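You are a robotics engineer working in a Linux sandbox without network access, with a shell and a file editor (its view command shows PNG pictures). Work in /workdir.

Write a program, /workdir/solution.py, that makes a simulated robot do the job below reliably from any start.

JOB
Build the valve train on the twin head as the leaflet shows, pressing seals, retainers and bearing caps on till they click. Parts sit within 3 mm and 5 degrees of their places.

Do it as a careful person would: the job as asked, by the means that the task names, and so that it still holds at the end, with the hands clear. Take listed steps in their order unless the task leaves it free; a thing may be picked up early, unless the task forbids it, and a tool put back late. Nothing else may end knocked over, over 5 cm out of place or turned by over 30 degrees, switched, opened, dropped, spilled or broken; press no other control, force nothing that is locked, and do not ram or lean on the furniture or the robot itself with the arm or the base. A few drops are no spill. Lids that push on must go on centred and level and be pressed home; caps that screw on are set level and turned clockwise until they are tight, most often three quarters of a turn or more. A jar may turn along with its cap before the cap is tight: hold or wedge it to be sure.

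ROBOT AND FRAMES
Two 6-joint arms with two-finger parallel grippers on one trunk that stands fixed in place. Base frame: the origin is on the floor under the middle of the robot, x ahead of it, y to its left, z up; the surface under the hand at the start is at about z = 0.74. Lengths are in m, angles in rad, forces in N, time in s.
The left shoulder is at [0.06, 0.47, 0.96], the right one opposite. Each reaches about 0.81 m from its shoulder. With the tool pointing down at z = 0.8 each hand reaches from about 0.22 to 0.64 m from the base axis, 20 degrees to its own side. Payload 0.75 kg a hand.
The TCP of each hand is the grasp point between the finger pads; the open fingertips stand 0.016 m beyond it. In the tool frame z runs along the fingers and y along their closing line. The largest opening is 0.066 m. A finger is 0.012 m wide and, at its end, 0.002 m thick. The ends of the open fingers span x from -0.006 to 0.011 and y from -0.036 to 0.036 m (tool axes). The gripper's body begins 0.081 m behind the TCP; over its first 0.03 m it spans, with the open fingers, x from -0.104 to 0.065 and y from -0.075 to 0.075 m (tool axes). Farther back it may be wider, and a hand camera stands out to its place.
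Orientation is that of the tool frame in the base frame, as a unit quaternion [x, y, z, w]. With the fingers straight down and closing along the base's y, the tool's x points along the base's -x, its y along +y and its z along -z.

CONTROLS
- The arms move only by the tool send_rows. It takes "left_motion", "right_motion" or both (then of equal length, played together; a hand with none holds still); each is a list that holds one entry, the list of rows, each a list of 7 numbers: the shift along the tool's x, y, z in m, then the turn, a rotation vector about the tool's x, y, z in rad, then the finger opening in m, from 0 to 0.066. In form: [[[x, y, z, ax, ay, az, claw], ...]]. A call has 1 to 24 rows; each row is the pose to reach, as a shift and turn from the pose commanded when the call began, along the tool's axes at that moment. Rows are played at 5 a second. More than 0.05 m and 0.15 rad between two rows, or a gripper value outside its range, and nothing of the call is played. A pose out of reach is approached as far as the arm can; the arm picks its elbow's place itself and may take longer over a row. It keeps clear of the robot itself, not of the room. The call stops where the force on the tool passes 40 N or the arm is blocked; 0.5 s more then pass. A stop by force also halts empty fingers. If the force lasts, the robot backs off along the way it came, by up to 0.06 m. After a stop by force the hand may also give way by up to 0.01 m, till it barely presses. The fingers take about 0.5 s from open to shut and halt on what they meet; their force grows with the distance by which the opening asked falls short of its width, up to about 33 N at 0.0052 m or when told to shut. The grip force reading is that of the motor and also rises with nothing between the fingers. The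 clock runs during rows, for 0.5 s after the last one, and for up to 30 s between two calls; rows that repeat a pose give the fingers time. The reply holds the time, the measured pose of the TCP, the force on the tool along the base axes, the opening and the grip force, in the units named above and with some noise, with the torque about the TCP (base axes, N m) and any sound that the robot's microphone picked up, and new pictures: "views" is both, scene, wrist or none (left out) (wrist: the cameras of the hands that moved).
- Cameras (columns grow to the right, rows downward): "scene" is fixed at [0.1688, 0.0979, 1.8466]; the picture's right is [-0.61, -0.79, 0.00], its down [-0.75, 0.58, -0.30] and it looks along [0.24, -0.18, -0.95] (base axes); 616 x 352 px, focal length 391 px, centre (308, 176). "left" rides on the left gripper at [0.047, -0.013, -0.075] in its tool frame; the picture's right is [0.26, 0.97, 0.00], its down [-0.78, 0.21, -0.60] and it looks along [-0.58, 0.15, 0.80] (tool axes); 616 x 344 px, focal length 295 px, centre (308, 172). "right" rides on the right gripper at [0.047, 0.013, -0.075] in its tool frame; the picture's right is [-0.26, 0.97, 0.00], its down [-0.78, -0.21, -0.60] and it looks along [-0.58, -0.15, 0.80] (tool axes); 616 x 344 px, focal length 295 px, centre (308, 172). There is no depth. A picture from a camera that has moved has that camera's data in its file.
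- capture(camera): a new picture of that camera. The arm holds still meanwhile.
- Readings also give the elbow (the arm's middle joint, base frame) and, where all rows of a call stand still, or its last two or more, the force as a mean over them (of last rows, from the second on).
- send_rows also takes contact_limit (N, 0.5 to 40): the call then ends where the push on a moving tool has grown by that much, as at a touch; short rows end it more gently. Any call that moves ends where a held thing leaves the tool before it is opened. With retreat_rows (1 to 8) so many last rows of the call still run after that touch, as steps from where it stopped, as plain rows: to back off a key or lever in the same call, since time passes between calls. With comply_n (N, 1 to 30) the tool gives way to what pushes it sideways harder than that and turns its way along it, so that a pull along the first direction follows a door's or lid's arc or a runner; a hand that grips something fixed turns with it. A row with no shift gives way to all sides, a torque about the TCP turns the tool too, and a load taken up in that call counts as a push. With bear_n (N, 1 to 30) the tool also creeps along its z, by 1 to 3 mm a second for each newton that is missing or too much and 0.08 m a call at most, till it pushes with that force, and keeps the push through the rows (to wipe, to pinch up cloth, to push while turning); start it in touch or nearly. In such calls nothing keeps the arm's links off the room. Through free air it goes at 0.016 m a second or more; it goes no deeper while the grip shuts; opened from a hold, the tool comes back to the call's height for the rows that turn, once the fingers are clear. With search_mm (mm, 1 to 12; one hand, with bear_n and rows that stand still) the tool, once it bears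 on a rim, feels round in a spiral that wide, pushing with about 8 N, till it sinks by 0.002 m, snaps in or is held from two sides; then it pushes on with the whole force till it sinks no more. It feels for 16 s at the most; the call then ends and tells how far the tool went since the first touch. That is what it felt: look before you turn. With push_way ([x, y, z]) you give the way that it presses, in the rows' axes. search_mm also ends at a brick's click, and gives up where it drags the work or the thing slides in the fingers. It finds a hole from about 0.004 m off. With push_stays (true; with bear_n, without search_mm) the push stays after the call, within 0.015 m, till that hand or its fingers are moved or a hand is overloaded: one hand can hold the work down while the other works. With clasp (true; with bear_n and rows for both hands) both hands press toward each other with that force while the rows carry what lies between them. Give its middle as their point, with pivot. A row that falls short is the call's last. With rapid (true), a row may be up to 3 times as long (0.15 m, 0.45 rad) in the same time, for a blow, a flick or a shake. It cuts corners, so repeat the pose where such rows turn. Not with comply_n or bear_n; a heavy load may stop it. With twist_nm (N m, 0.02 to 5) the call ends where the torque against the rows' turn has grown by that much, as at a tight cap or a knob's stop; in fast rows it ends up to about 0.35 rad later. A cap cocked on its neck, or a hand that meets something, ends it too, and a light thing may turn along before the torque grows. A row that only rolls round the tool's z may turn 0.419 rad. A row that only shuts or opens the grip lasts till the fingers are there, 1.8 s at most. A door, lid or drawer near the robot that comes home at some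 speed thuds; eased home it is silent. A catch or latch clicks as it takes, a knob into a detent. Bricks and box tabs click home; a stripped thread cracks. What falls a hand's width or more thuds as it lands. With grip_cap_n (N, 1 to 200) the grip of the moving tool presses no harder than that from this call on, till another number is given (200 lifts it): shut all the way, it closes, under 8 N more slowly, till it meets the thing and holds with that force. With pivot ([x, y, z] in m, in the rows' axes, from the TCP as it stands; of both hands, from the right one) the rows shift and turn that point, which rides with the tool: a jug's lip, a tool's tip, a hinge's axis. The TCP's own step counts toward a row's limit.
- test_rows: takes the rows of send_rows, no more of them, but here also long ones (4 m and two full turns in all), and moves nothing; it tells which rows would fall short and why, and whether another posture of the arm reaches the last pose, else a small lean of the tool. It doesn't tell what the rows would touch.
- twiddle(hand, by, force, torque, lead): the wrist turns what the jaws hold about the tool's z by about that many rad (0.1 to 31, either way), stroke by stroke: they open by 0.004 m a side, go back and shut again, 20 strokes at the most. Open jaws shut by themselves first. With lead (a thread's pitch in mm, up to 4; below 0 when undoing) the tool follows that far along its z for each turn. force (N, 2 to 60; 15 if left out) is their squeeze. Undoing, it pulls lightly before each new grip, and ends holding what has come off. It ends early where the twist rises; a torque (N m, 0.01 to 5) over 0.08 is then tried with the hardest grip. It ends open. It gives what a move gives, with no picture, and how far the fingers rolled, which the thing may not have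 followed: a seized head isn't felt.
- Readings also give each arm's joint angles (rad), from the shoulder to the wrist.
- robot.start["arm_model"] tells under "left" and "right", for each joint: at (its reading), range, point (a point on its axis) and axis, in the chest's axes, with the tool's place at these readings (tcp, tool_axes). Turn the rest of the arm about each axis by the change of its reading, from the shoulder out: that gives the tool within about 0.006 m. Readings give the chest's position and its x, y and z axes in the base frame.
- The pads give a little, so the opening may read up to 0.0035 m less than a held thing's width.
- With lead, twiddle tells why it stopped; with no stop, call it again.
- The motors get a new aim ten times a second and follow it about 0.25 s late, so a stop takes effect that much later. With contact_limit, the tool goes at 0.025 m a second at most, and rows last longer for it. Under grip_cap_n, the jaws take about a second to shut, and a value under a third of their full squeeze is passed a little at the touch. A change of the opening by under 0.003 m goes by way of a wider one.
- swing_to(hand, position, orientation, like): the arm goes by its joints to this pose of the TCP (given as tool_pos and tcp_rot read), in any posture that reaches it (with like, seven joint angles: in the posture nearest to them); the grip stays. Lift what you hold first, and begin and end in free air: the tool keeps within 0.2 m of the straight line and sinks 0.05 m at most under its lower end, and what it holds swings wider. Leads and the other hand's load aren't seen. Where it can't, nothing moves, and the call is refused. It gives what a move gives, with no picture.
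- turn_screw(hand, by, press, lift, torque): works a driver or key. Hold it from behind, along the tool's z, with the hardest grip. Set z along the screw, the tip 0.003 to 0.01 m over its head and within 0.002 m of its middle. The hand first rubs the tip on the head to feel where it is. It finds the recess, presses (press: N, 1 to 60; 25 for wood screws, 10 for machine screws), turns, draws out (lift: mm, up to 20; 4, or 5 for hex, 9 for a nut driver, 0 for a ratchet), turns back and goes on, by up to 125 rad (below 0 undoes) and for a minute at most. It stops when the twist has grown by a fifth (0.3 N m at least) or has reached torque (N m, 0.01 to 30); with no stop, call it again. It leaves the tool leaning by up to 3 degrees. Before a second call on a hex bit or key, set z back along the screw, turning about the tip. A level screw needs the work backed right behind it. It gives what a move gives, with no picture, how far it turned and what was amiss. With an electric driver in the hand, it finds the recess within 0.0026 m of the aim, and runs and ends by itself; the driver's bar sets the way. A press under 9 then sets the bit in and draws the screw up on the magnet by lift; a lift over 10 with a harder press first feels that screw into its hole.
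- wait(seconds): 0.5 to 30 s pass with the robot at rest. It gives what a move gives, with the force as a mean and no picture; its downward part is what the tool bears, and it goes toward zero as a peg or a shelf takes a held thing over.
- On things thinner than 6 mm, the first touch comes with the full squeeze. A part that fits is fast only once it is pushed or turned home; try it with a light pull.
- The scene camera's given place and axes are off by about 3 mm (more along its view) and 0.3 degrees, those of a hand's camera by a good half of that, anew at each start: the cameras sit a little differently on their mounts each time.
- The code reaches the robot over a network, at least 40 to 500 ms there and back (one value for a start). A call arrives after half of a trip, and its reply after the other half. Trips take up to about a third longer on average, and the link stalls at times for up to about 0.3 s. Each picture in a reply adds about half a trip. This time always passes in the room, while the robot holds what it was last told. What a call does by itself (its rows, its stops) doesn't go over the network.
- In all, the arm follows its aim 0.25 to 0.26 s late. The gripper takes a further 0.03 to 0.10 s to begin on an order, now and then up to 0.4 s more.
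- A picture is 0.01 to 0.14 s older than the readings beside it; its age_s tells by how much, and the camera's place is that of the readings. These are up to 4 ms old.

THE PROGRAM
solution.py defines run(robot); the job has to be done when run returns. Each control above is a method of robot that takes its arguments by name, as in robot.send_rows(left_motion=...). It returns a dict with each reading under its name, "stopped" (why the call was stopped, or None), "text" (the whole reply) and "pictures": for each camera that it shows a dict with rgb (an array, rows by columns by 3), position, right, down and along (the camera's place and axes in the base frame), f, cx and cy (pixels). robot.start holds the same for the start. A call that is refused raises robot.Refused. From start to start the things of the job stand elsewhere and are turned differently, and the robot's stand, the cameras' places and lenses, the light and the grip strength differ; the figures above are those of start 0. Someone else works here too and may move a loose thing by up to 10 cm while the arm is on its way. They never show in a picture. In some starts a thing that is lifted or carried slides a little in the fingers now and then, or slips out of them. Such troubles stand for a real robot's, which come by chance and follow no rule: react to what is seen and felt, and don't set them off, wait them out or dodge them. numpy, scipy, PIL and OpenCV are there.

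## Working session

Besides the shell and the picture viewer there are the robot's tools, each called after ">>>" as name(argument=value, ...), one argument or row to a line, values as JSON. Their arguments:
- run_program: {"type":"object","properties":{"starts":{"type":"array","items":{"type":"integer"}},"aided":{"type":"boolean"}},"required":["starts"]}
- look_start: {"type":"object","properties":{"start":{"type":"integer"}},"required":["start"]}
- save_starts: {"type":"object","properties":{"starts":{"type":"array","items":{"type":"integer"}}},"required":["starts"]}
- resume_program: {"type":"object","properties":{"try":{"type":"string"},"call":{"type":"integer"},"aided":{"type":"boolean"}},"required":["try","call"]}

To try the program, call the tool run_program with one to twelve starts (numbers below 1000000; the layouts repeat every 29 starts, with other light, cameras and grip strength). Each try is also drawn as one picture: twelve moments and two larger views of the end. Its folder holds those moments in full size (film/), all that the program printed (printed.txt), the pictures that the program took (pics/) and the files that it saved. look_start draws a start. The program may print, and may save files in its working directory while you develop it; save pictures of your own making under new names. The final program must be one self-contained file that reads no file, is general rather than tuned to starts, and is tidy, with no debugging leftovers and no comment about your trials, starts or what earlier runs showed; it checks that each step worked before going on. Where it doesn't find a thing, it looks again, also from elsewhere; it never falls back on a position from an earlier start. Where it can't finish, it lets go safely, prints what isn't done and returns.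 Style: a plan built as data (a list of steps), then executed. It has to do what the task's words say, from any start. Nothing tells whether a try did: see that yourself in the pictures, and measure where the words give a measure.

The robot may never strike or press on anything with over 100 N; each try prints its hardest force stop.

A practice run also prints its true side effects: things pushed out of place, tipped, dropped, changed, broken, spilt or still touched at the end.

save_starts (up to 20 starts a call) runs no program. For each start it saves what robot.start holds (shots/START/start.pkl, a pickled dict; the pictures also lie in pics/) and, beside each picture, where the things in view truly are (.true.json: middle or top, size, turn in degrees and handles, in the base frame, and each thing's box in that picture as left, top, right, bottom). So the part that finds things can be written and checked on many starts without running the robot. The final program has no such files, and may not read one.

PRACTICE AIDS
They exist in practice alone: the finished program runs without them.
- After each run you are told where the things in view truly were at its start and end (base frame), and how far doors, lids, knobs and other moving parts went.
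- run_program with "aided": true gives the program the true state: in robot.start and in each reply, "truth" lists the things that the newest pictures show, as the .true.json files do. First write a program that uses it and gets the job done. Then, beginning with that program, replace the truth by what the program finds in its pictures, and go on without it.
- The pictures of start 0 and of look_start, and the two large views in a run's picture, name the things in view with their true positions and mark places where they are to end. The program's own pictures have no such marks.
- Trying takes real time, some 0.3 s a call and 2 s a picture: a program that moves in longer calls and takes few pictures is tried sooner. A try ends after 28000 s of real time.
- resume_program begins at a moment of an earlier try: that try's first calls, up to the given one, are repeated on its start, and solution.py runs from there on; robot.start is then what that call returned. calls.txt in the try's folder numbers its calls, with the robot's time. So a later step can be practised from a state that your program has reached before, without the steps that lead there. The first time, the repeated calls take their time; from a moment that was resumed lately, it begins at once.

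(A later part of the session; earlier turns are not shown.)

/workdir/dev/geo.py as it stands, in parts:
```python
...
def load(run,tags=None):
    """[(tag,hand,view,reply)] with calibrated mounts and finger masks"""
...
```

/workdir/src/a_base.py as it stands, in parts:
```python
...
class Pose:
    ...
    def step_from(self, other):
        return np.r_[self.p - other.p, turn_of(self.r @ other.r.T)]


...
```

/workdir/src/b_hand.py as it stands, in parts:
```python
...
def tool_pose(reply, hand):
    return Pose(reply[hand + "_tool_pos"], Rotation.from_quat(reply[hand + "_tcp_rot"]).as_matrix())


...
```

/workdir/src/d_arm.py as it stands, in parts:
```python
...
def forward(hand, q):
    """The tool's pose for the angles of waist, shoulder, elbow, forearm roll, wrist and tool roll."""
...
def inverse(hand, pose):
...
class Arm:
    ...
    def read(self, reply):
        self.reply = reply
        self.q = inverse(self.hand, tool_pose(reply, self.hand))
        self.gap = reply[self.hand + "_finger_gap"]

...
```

```bash
cd /workdir; cat > dev/an4.py <<'E'
exec(open('/workdir/dev/geo.py').read())
np.set_printoptions(precision=1,suppress=True,linewidth=200)
L=pickle.load(open('runs/010_start0/log.pkl','rb'))
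def jac(hand,q):
    p=forward(hand,q); return np.array([forward(hand,q+1e-6*np.eye(6)[j]).step_from(p)/1e-6 for j in range(6)])
h=sys.argv[1]; a,b=int(sys.argv[2]),int(sys.argv[3]); q0=None
for i,(n,kw,r) in enumerate(L):
    if h not in r.get('aims',{}) or h+'_tool_pos' not in r: continue
    q=inverse(h,tool_pose(r,h)); aim=r['aims'][h]
    if q0 is None or n=='swing_to': q0=aim
    if a<=i<=b:
        J=jac(h,q); F=np.array(r[h+'_wrist_force']); T=np.array(r[h+'_wrist_torque'])
        print(i,n[:4],round(r['time'],1),'aim',np.rint((aim-q0)*1e3).astype(int),'q',(q-q0)*1e3,'e',np.rint((aim-q)*1e3).astype(int),'F',F,'tau',(J[:3,:3]@F))
print(q0)
E
python dev/an4.py left 0 90; grep -v "^$" runs/010_start0/notes.txt | head
```

```text
1 swin 1.5 aim [0 0 0 0 0 0] q [ 1.5  6.7  8.6 -2.5  9.3 -3.6] e [-2 -7 -9  2 -9  4] F [-4.7  3.8  0.5] tau [-0.   0.   1.5]
2 swin 2.9 aim [0 0 0 0 0 0] q [ 0.9  6.6  9.1 -1.   5.  -4.7] e [-1 -7 -9  1 -5  5] F [-2.6  0.7  1.1] tau [-0.6 -0.4  0.4]
3 wait 4.5 aim [0 0 0 0 0 0] q [ 1.   6.6  9.9 -1.   4.3 -4.6] e [ -1  -7 -10   1  -4   5] F [-2.   2.7  0.6] tau [ 0.4 -0.1  0.7]
4 wait 7.1 aim [0 0 0 0 0 0] q [ 1.   7.3  9.4 -1.   4.1 -4.6] e [-1 -7 -9  1 -4  5] F [-2.4  1.5  1.3] tau [-0.2 -0.5  0.4]
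5 send 8.1 aim [0 5 0 0 0 0] q [ 0.9  7.9 11.4 -1.1 -4.9 -0.2] e [ -1  -3 -11   1   5   0] F [-1.7  1.3  2.2] tau [-0.  -1.  -0.1]
6 send 8.8 aim [ 0 10  0  0  0  0] q [ 1.6 15.6 11.9 -2.8 -2.9  4.8] e [ -2  -6 -12   3   3  -5] F [-4.9  3.7 -0.3] tau [-0.1  0.5  1.8]
7 send 9.6 aim [ 0 15  0  0  0  0] q [ 0.7 20.6 12.7 -0.8 -1.8  3.3] e [ -1  -6 -13   1   2  -3] F [-5.7  5.  -0.8] tau [0.1 0.8 2.4]
8 send 10.4 aim [ 0 20  0  0  0  0] q [ 1.4 24.8 10.  -2.2  0.5  4.4] e [ -1  -5 -10   2  -1  -4] F [-3.5  3.2  0.4] tau [0.1 0.1 1.2]
9 send 11.2 aim [ 0 25  0  0  0  0] q [ 1.4 33.2  7.6 -2.3  0.8  4.4] e [-1 -8 -8  2 -1 -4] F [-5.2  4.8 -0.2] tau [0.2 0.5 2.1]
10 send 12.0 aim [ 0 30  0  0  0  0] q [ 1.  37.3  5.8 -1.   1.1  3.6] e [-1 -7 -6  1 -1 -4] F [-2.8  2.2  1.5] tau [-0.  -0.5  0.6]
11 send 12.8 aim [ 0 35  0  0  0  0] q [ 0.8 43.6  6.3 -1.1  0.7  3.5] e [-1 -9 -6  1 -1 -3] F [-5.   3.9 -0.2] tau [-0.1  0.5  1.9]
12 send 13.6 aim [ 0 40  0  0  0  0] q [ 0.  48.2  5.3 -0.5  1.5  2.5] e [ 0 -8 -5  0 -2 -3] F [-3.4  2.8  0.7] tau [ 0.  -0.1  1.1]
13 send 14.3 aim [ 0 35  0  0  0  0] q [ 0.  48.7  4.4 -0.5  1.9  2.5] e [  0 -14  -4   0  -2  -2] F [-3.9  3.7 -0.6] tau [0.2 0.7 1.7]
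14 send 15.1 aim [ 0 30  0  0  0  0] q [ 0.1 47.5  5.8 -0.5  1.7  2.6] e [  0 -17  -6   0  -2  -3] F [0.7 1.3 0.3] tau [ 0.7 -0.1 -0. ]
15 send 15.9 aim [ 0 25  0  0  0  0] q [ 0.3 48.4  2.4 -0.5  4.2  2.7] e [  0 -23  -2   0  -4  -3] F [-4.2  2.1 -1.5] tau [-0.5  1.   1.8]
16 send 16.7 aim [ 0 20  0  0  0  0] q [ 0.4 48.8  0.4 -0.5  5.8  2.8] e [  0 -29   0   0  -6  -3] F [ 1.  -1.2 -1.1] tau [-0.1  0.5 -0.1]
17 send 17.6 aim [ 0 15  0  0  0  0] q [ 0.5 46.5  3.3 -0.5  5.2  3. ] e [  0 -31  -3   0  -5  -3] F [ 1.3 -0.8 -1.2] tau [ 0.1  0.5 -0.1]
18 send 18.4 aim [ 0 10  0  0  0  0] q [ 0.9 47.   1.9 -1.1  1.7  3.6] e [ -1 -37  -2   1  -2  -4] F [ 4.2 -4.5 -1.1] tau [-0.4  0.2 -1.4]
19 send 19.2 aim [0 5 0 0 0 0] q [ 0.7 44.3  2.  -0.4  2.4  3.1] e [ -1 -39  -2   0  -2  -3] F [ 5.8 -5.  -1.8] tau [-0.1  0.4 -1.7]
20 send 20.0 aim [0 0 0 0 0 0] q [ 0.7 41.4 -0.6 -1.7  5.3  3.5] e [ -1 -41   1   2  -5  -4] F [ 4.2 -4.4 -3.1] tau [-0.4  1.2 -0.8]
21 send 20.8 aim [ 0 -5  0  0  0  0] q [ 0.7 29.   4.3 -1.5  0.2  3.4] e [ -1 -34  -4   1   0  -3] F [ 8.5 -6.8 -0.8] tau [ 0.1 -0.2 -2.9]
22 send 21.5 aim [  0 -10   0   0   0   0] q [ 0.4 27.5  6.2 -0.8 -2.2  3. ] e [  0 -38  -6   1   2  -3] F [ 4.1 -3.3 -3.2] tau [ 0.   1.3 -0.5]
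23 send 22.3 aim [  0 -15   0   0   0   0] q [ 0.7 24.7  4.9 -2.1 -0.6  3.7] e [ -1 -40  -5   2   1  -4] F [ 4.3 -3.2 -2. ] tau [ 0.1  0.7 -0.9]
24 send 23.1 aim [  0 -20   0   0   0   0] q [ 0.8 15.4  6.1 -2.   1.3  3.8] e [ -1 -35  -6   2  -1  -4] F [ 5.5 -4.2 -0.4] tau [ 0.1 -0.1 -1.8]
25 send 23.9 aim [  0 -25   0   0   0   0] q [ 0.5 12.2  5.8 -0.6  1.   3. ] e [ -1 -37  -6   1  -1  -3] F [ 4.4 -3.6 -2.1] tau [ 0.   0.8 -1. ]
26 send 24.7 aim [  0 -30   0   0   0   0] q [ 0.7  3.6  6.3 -1.1 -1.7  3.4] e [ -1 -34  -6   1   2  -3] F [ 7.2 -6.9  0.5] tau [-0.4 -0.7 -2.9]
27 send 25.5 aim [  0 -25   0   0   0   0] q [ 0.6  3.2  6.5 -1.1 -1.6  3.2] e [ -1 -28  -7   1   2  -3] F [ 4.7 -3.  -0.9] tau [ 0.3  0.2 -1.3]
28 send 26.3 aim [  0 -20   0   0   0   0] q [ 0.8  2.8  7.2 -1.8  0.1  3.7] e [ -1 -23  -7   2   0  -4] F [-0.7  1.5 -2.5] tau [0.4 1.3 1.2]
29 send 27.1 aim [  0 -15   0   0   0   0] q [ 0.8  2.7  7.  -1.8  0.4  3.7] e [ -1 -18  -7   2   0  -4] F [ 3.1 -2.6 -0.1] tau [-0.  -0.1 -1.1]
30 send 27.9 aim [  0 -10   0   0   0   0] q [ 0.6  2.   8.4 -2.5  1.6  3.7] e [ -1 -12  -8   3  -2  -4] F [-4.5  3.9 -1.9] tau [0.1 1.2 2.2]
31 send 28.6 aim [ 0 -5  0  0  0  0] q [ 0.5  2.2  8.1 -2.5  1.7  3.5] e [ 0 -7 -8  2 -2 -4] F [0.2 0.1 0.8] tau [ 0.1 -0.4 -0.3]
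32 send 29.4 aim [0 0 0 0 0 0] q [ 0.7  8.7  7.4 -2.6  2.1  3.8] e [-1 -9 -7  3 -2 -4] F [-6.1  5.6 -1.4] tau [0.2 1.1 2.7]
33 send 30.2 aim [0 0 4 0 0 0] q [ 0.7  8.8  7.6 -2.6  1.8  3.8] e [-1 -9 -4  3 -2 -4] F [-1.5  2.   0.2] tau [0.3 0.  0.6]
34 send 31.0 aim [0 0 8 0 0 0] q [ 0.6  8.8 17.6 -1.3 -5.6  3.3] e [ -1  -9 -10   1   6  -3] F [ 3.3 -2.8  0.9] tau [-0.  -0.7 -1.5]
35 send 31.8 aim [ 0  0 12  0  0  0] q [ 1.1  9.8 16.4 -2.7 -1.6  4.3] e [ -1 -10  -4   3   2  -4] F [-1.7  1.4  0.1] tau [0.  0.1 0.6]
36 send 32.6 aim [ 0  0 16  0  0  0] q [ 0.5 11.8 14.8 -1.4  0.6  3.2] e [  0 -12   1   1  -1  -3] F [ 0.7 -0.6  2.4] tau [-0.  -1.2 -1. ]
37 send 33.4 aim [ 0  0 20  0  0  0] q [ 0.8 10.  21.5 -2.1 -2.4  3.8] e [ -1 -10  -1   2   2  -4] F [ 1.1 -1.3  1.7] tau [-0.2 -0.9 -1. ]
38 send 34.3 aim [ 0  0 24  0  0  0] q [ 0.8 10.5 25.3 -1.5 -2.3  3.6] e [ -1 -11  -1   2   2  -4] F [ 2.  -1.9  1.2] tau [-0.1 -0.7 -1.1]
39 send 35.1 aim [ 0  0 28  0  0  0] q [ 1.2 11.  25.  -2.2 -0.7  4.2] e [ -1 -11   3   2   1  -4] F [0.  0.6 1.4] tau [ 0.2 -0.7 -0.3]
40 send 35.9 aim [ 0  0 32  0  0  0] q [ 0.6 10.6 30.9 -1.7  4.5  3.5] e [ -1 -11   1   2  -5  -4] F [-2.6  1.6  0.2] tau [-0.2  0.1  0.8]
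41 send 36.7 aim [ 0  0 28  0  0  0] q [ 0.5 10.  32.4 -1.7  3.8  3.4] e [ -1 -10  -4   2  -4  -3] F [-0.8  1.5  0.1] tau [0.3 0.  0.4]
42 send 37.5 aim [ 0  0 24  0  0  0] q [ 0.5  9.8 32.  -1.7  4.3  3.4] e [ -1 -10  -8   2  -4  -3] F [-6.3  4.  -0.8] tau [-0.4  0.8  2.4]
43 send 38.2 aim [ 0  0 20  0  0  0] q [ 0.6 10.9 29.8 -1.7  5.4  3.5] e [ -1 -11 -10   2  -5  -3] F [-2.3  2.6  1.1] tau [ 0.3 -0.4  0.7]
44 send 39.0 aim [ 0  0 16  0  0  0] q [ 0.5 11.2 23.5 -1.6  5.   3.3] e [  0 -11  -8   2  -5  -3] F [-5.1  4.2 -0.6] tau [0.  0.6 2.1]
45 send 39.8 aim [ 0  0 12  0  0  0] q [ 0.6 11.5 23.1 -1.6  5.2  3.4] e [ -1 -11 -11   2  -5  -3] F [-2.9  3.2  0.7] tau [ 0.3 -0.1  1. ]
46 send 40.6 aim [0 0 8 0 0 0] q [ 0.7 12.  16.9 -2.2  6.5  3.7] e [ -1 -12  -9   2  -7  -4] F [-2.   3.4  0.1] tau [0.7 0.1 1. ]
47 send 41.4 aim [0 0 4 0 0 0] q [ 0.7 12.2  9.4 -2.1  7.4  3.7] e [ -1 -12  -5   2  -7  -4] F [-5.6  4.2 -0.8] tau [-0.2  0.7  2.2]
48 send 42.2 aim [0 0 0 0 0 0] q [ 0.8 12.4  8.7 -2.1  7.9  3.8] e [ -1 -12  -9   2  -8  -4] F [-3.6  3.5 -0.5] tau [0.2 0.5 1.6]
49 send 42.9 aim [ 0  0 -4  0  0  0] q [ 0.3 10.8  5.9 -1.3  4.1  3.1] e [  0 -11 -10   1  -4  -3] F [-4.5  3.  -0.7] tau [-0.3  0.6  1.7]
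50 send 43.7 aim [ 0  0 -8  0  0  0] q [ 0.3 11.9 -4.  -1.2  6.5  3. ] e [  0 -12  -4   1  -7  -3] F [-4.5  3.3  0.2] tau [-0.2  0.1  1.5]
51 send 44.5 aim [  0   0 -12   0   0   0] q [ 0.4 12.2 -4.4 -1.2  6.7  3.1] e [  0 -12  -8   1  -7  -3] F [-4.6  3.6  0.3] tau [-0.1  0.1  1.5]
52 send 45.4 aim [  0   0 -16   0   0   0] q [ 0.4 11.2 -8.4 -1.   5.3  1.1] e [  0 -11  -8   1  -5  -1] F [-2.6  2.9  0.4] tau [ 0.3 -0.   0.9]
53 send 46.2 aim [  0   0 -20   0   0   0] q [  0.4  13.  -11.3  -1.    6.5   1.1] e [  0 -13  -9   1  -6  -1] F [-4.2  3.4  0.2] tau [-0.   0.1  1.4]
54 send 47.2 aim [  0   0 -24   0   0   0] q [  0.7  13.  -19.8  -2.4   6.    4.4] e [ -1 -13  -4   2  -6  -4] F [ 0.9 -0.4  1.1] tau [ 0.1 -0.6 -0.6]
55 send 48.0 aim [  0   0 -20   0   0   0] q [  0.4  11.5 -14.9  -0.9  -1.1   3.7] e [  0 -12  -5   1   1  -4] F [1.4 0.4 1.2] tau [ 0.6 -0.6 -0.6]
56 send 48.7 aim [  0   0 -16   0   0   0] q [ 0.7 11.3 -8.2 -2.4 -3.8  4.4] e [ -1 -11  -8   2   4  -4] F [ 2.4 -2.8  1.6] tau [-0.3 -1.  -1.5]
57 send 49.5 aim [  0   0 -12   0   0   0] q [ 1.2 12.8 -5.4 -2.5 -1.8  4.3] e [ -1 -13  -7   2   2  -4] F [ 2.2 -2.5  1.8] tau [-0.3 -1.1 -1.5]
58 send 50.4 aim [ 0  0 -8  0  0  0] q [ 1.2 11.7  2.3 -3.2 -6.5  4.4] e [ -1 -12 -10   3   6  -4] F [ 2.4 -1.6  1.1] tau [ 0.1 -0.7 -1.1]
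59 send 51.3 aim [ 0  0 -4  0  0  0] q [ 0.8 13.3  0.2 -1.9  2.9  3.7] e [ -1 -13  -4   2  -3  -4] F [-2.9  2.8 -1.6] tau [0.2 1.  1.6]
60 send 52.1 aim [0 0 0 0 0 0] q [ 0.8 13.3  0.2 -1.9  2.9  3.7] e [ -1 -13   0   2  -3  -4] F [ 1.1 -2.   1. ] tau [-0.4 -0.6 -0.9]
61 send 52.9 aim [1 0 0 0 0 0] q [ 0.8 13.1  1.5 -1.9  1.7  3.7] e [  1 -13  -2   2  -2  -4] F [ 1.8 -2.3  1.6] tau [-0.3 -0.9 -1.3]
62 send 53.6 aim [3 0 0 0 0 0] q [ 1.3 13.   2.  -1.9  1.3  2.3] e [  2 -13  -2   2  -1  -2] F [ 0.8 -2.2  1.6] tau [-0.6 -0.9 -1. ]
63 send 54.4 aim [4 0 0 0 0 0] q [ 1.3 13.1  2.2 -1.9  1.   2.3] e [  3 -13  -2   2  -1  -2] F [ 1.6 -1.   0.9] tau [ 0.1 -0.5 -0.8]
64 send 55.2 aim [6 0 0 0 0 0] q [ 4.  12.6  3.9 -1.9 -0.   0.6] e [  2 -13  -4   2   0  -1] F [ 2.2 -1.   1.3] tau [ 0.3 -0.8 -1. ]
65 send 56.0 aim [7 0 0 0 0 0] q [ 6.9 12.2  4.9 -2.1 -0.7  1.7] e [  1 -12  -5   2   1  -2] F [-2.3  2.3  1. ] tau [ 0.2 -0.3  0.6]
66 send 56.8 aim [9 0 0 0 0 0] q [ 7.2 12.2  4.8 -2.1 -0.6  2. ] e [  2 -12  -5   2   1  -2] F [-2.3  1.7 -0.3] tau [-0.1  0.3  0.9]
67 send 57.6 aim [10  0  0  0  0  0] q [ 8.1 12.4  4.5 -2.2 -0.5  2.8] e [  2 -12  -5   2   1  -3] F [-2.9  1.9  1. ] tau [-0.2 -0.3  0.7]
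68 send 58.4 aim [12  0  0  0  0  0] q [11.3 14.   1.7 -2.9  2.6  1.9] e [  1 -14  -2   3  -3  -2] F [-2.6  1.2  0.3] tau [-0.3 -0.   0.7]
69 send 59.2 aim [10  0  0  0  0  0] q [11.3 14.   1.7 -2.9  2.6  1.9] e [ -1 -14  -2   3  -3  -2] F [-3.7  2.4  0.2] tau [-0.2  0.1  1.2]
70 send 60.0 aim [9 0 0 0 0 0] q [11.3 14.1  1.9 -2.9  2.3  1.9] e [ -2 -14  -2   3  -2  -2] F [-2.4  1.3  0.1] tau [-0.2  0.1  0.7]
71 send 60.8 aim [7 0 0 0 0 0] q [11.3 14.1  1.9 -2.9  2.3  1.9] e [ -4 -14  -2   3  -2  -2] F [ 1.8 -0.9  1.8] tau [ 0.2 -1.  -1.1]
72 send 61.6 aim [6 0 0 0 0 0] q [10.4 14.4  1.9 -0.9  2.6  0.3] e [ -4 -14  -2   1  -3   0] F [ 1.6 -1.4  1.3] tau [-0.  -0.8 -1. ]
73 send 62.4 aim [4 0 0 0 0 0] q [ 8.7 14.3  2.8 -0.9  1.8  3.1] e [ -4 -14  -3   1  -2  -3] F [ 1.  -1.   1.4] tau [-0.1 -0.8 -0.8]
74 send 63.2 aim [3 0 0 0 0 0] q [ 6.1 14.2  2.6 -0.7  2.   0.5] e [ -3 -14  -3   1  -2   0] F [1.1 0.  0.3] tau [ 0.3 -0.2 -0.3]
75 send 64.0 aim [1 0 0 0 0 0] q [ 4.2 14.6  1.7 -0.6  2.6  0.4] e [ -3 -15  -2   1  -3   0] F [0.  0.2 0.7] tau [ 0.1 -0.3 -0.2]
76 send 64.8 aim [0 0 0 0 0 0] q [ 3.6 13.9  3.2 -2.7  1.1  3. ] e [ -4 -14  -3   3  -1  -3] F [ 1.1 -1.   1.8] tau [-0. -1. -1.]
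77 send 65.6 aim [-1  0  0  0  0  0] q [ 2.3 13.7  4.5 -2.6 -0.   1.7] e [ -4 -14  -5   3   0  -2] F [-1.3  2.4  0.3] tau [ 0.5 -0.   0.6]
78 send 66.3 aim [-3  0  0  0  0  0] q [ 0.6 13.7  5.6 -2.5 -1.1 -0.1] e [ -4 -14  -6   2   1   0] F [-3.6  2.4  0.2] tau [-0.2  0.1  1.1]
79 send 67.2 aim [-4  0  0  0  0  0] q [-1.3 14.5  4.2 -0.5  0.2  1.2] e [ -3 -15  -4   0   0  -1] F [-3.7  2.1  0. ] tau [-0.4  0.2  1.2]
80 send 68.0 aim [-6  0  0  0  0  0] q [-1.9 13.1  5.7 -2.4 -0.5  1.1] e [ -4 -13  -6   2   0  -1] F [-2.9  3.1 -0.7] tau [0.3 0.6 1.4]
81 send 68.8 aim [-7  0  0  0  0  0] q [-4.9 12.9  6.3 -2.4 -0.9  2.6] e [ -3 -13  -6   2   1  -3] F [1.1 0.  0.8] tau [ 0.4 -0.4 -0.5]
82 send 69.6 aim [-9  0  0  0  0  0] q [-5.4 14.6  3.2 -1.   2.9  1.7] e [ -4 -15  -3   1  -3  -2] F [ 1.   0.6 -0.1] tau [ 0.6  0.  -0.1]
83 send 70.4 aim [-7  0  0  0  0  0] q [-5.6 13.7  5.2 -1.   1.9  1.4] e [ -2 -14  -5   1  -2  -1] F [-3.9  3.  -0.6] tau [-0.1  0.5  1.6]
84 send 71.2 aim [-6  0  0  0  0  0] q [-5.6 13.7  5.2 -1.   1.9  1.4] e [  0 -14  -5   1  -2  -1] F [-2.3  1.8 -0.3] tau [-0.   0.3  0.9]
85 send 71.9 aim [-4  0  0  0  0  0] q [-5.5 14.   4.7 -1.   2.1  1.6] e [  1 -14  -5   1  -2  -2] F [-2.3  2.2 -0.3] tau [0.1 0.3 1. ]
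86 send 72.7 aim [-3  0  0  0  0  0] q [-5.5 13.9  4.5 -1.   2.4  1.6] e [  3 -14  -5   1  -2  -2] F [-2.1  1.7  1.1] tau [-0.  -0.4  0.4]
87 send 73.5 aim [-1  0  0  0  0  0] q [-4.7 14.   4.3 -1.1  2.5  2.4] e [  3 -14  -4   1  -2  -2] F [-1.9  1.7  0.2] tau [0.  0.  0.7]
88 send 74.3 aim [0 0 0 0 0 0] q [-3.6 14.8  3.3 -1.8  4.6  1.8] e [  4 -15  -3   2  -5  -2] F [-4.   2.9 -1.2] tau [-0.2  0.8  1.7]
89 send 75.1 aim [0 0 0 0 3 0] q [-3.2 15.   2.6 -1.8  5.1  2.2] e [  3 -15  -3   2  -2  -2] F [-3.4  2.  -0.6] tau [-0.3  0.5  1.3]
90 send 75.8 aim [0 0 0 0 6 0] q [-2.7 16.4  0.4 -2.6  7.7  3. ] e [  3 -16   0   3  -2  -3] F [ 1.5 -1.4  0.9] tau [-0.1 -0.6 -0.8]
[-0.8  0.6  1.3 -0.   0.9  0. ]
```

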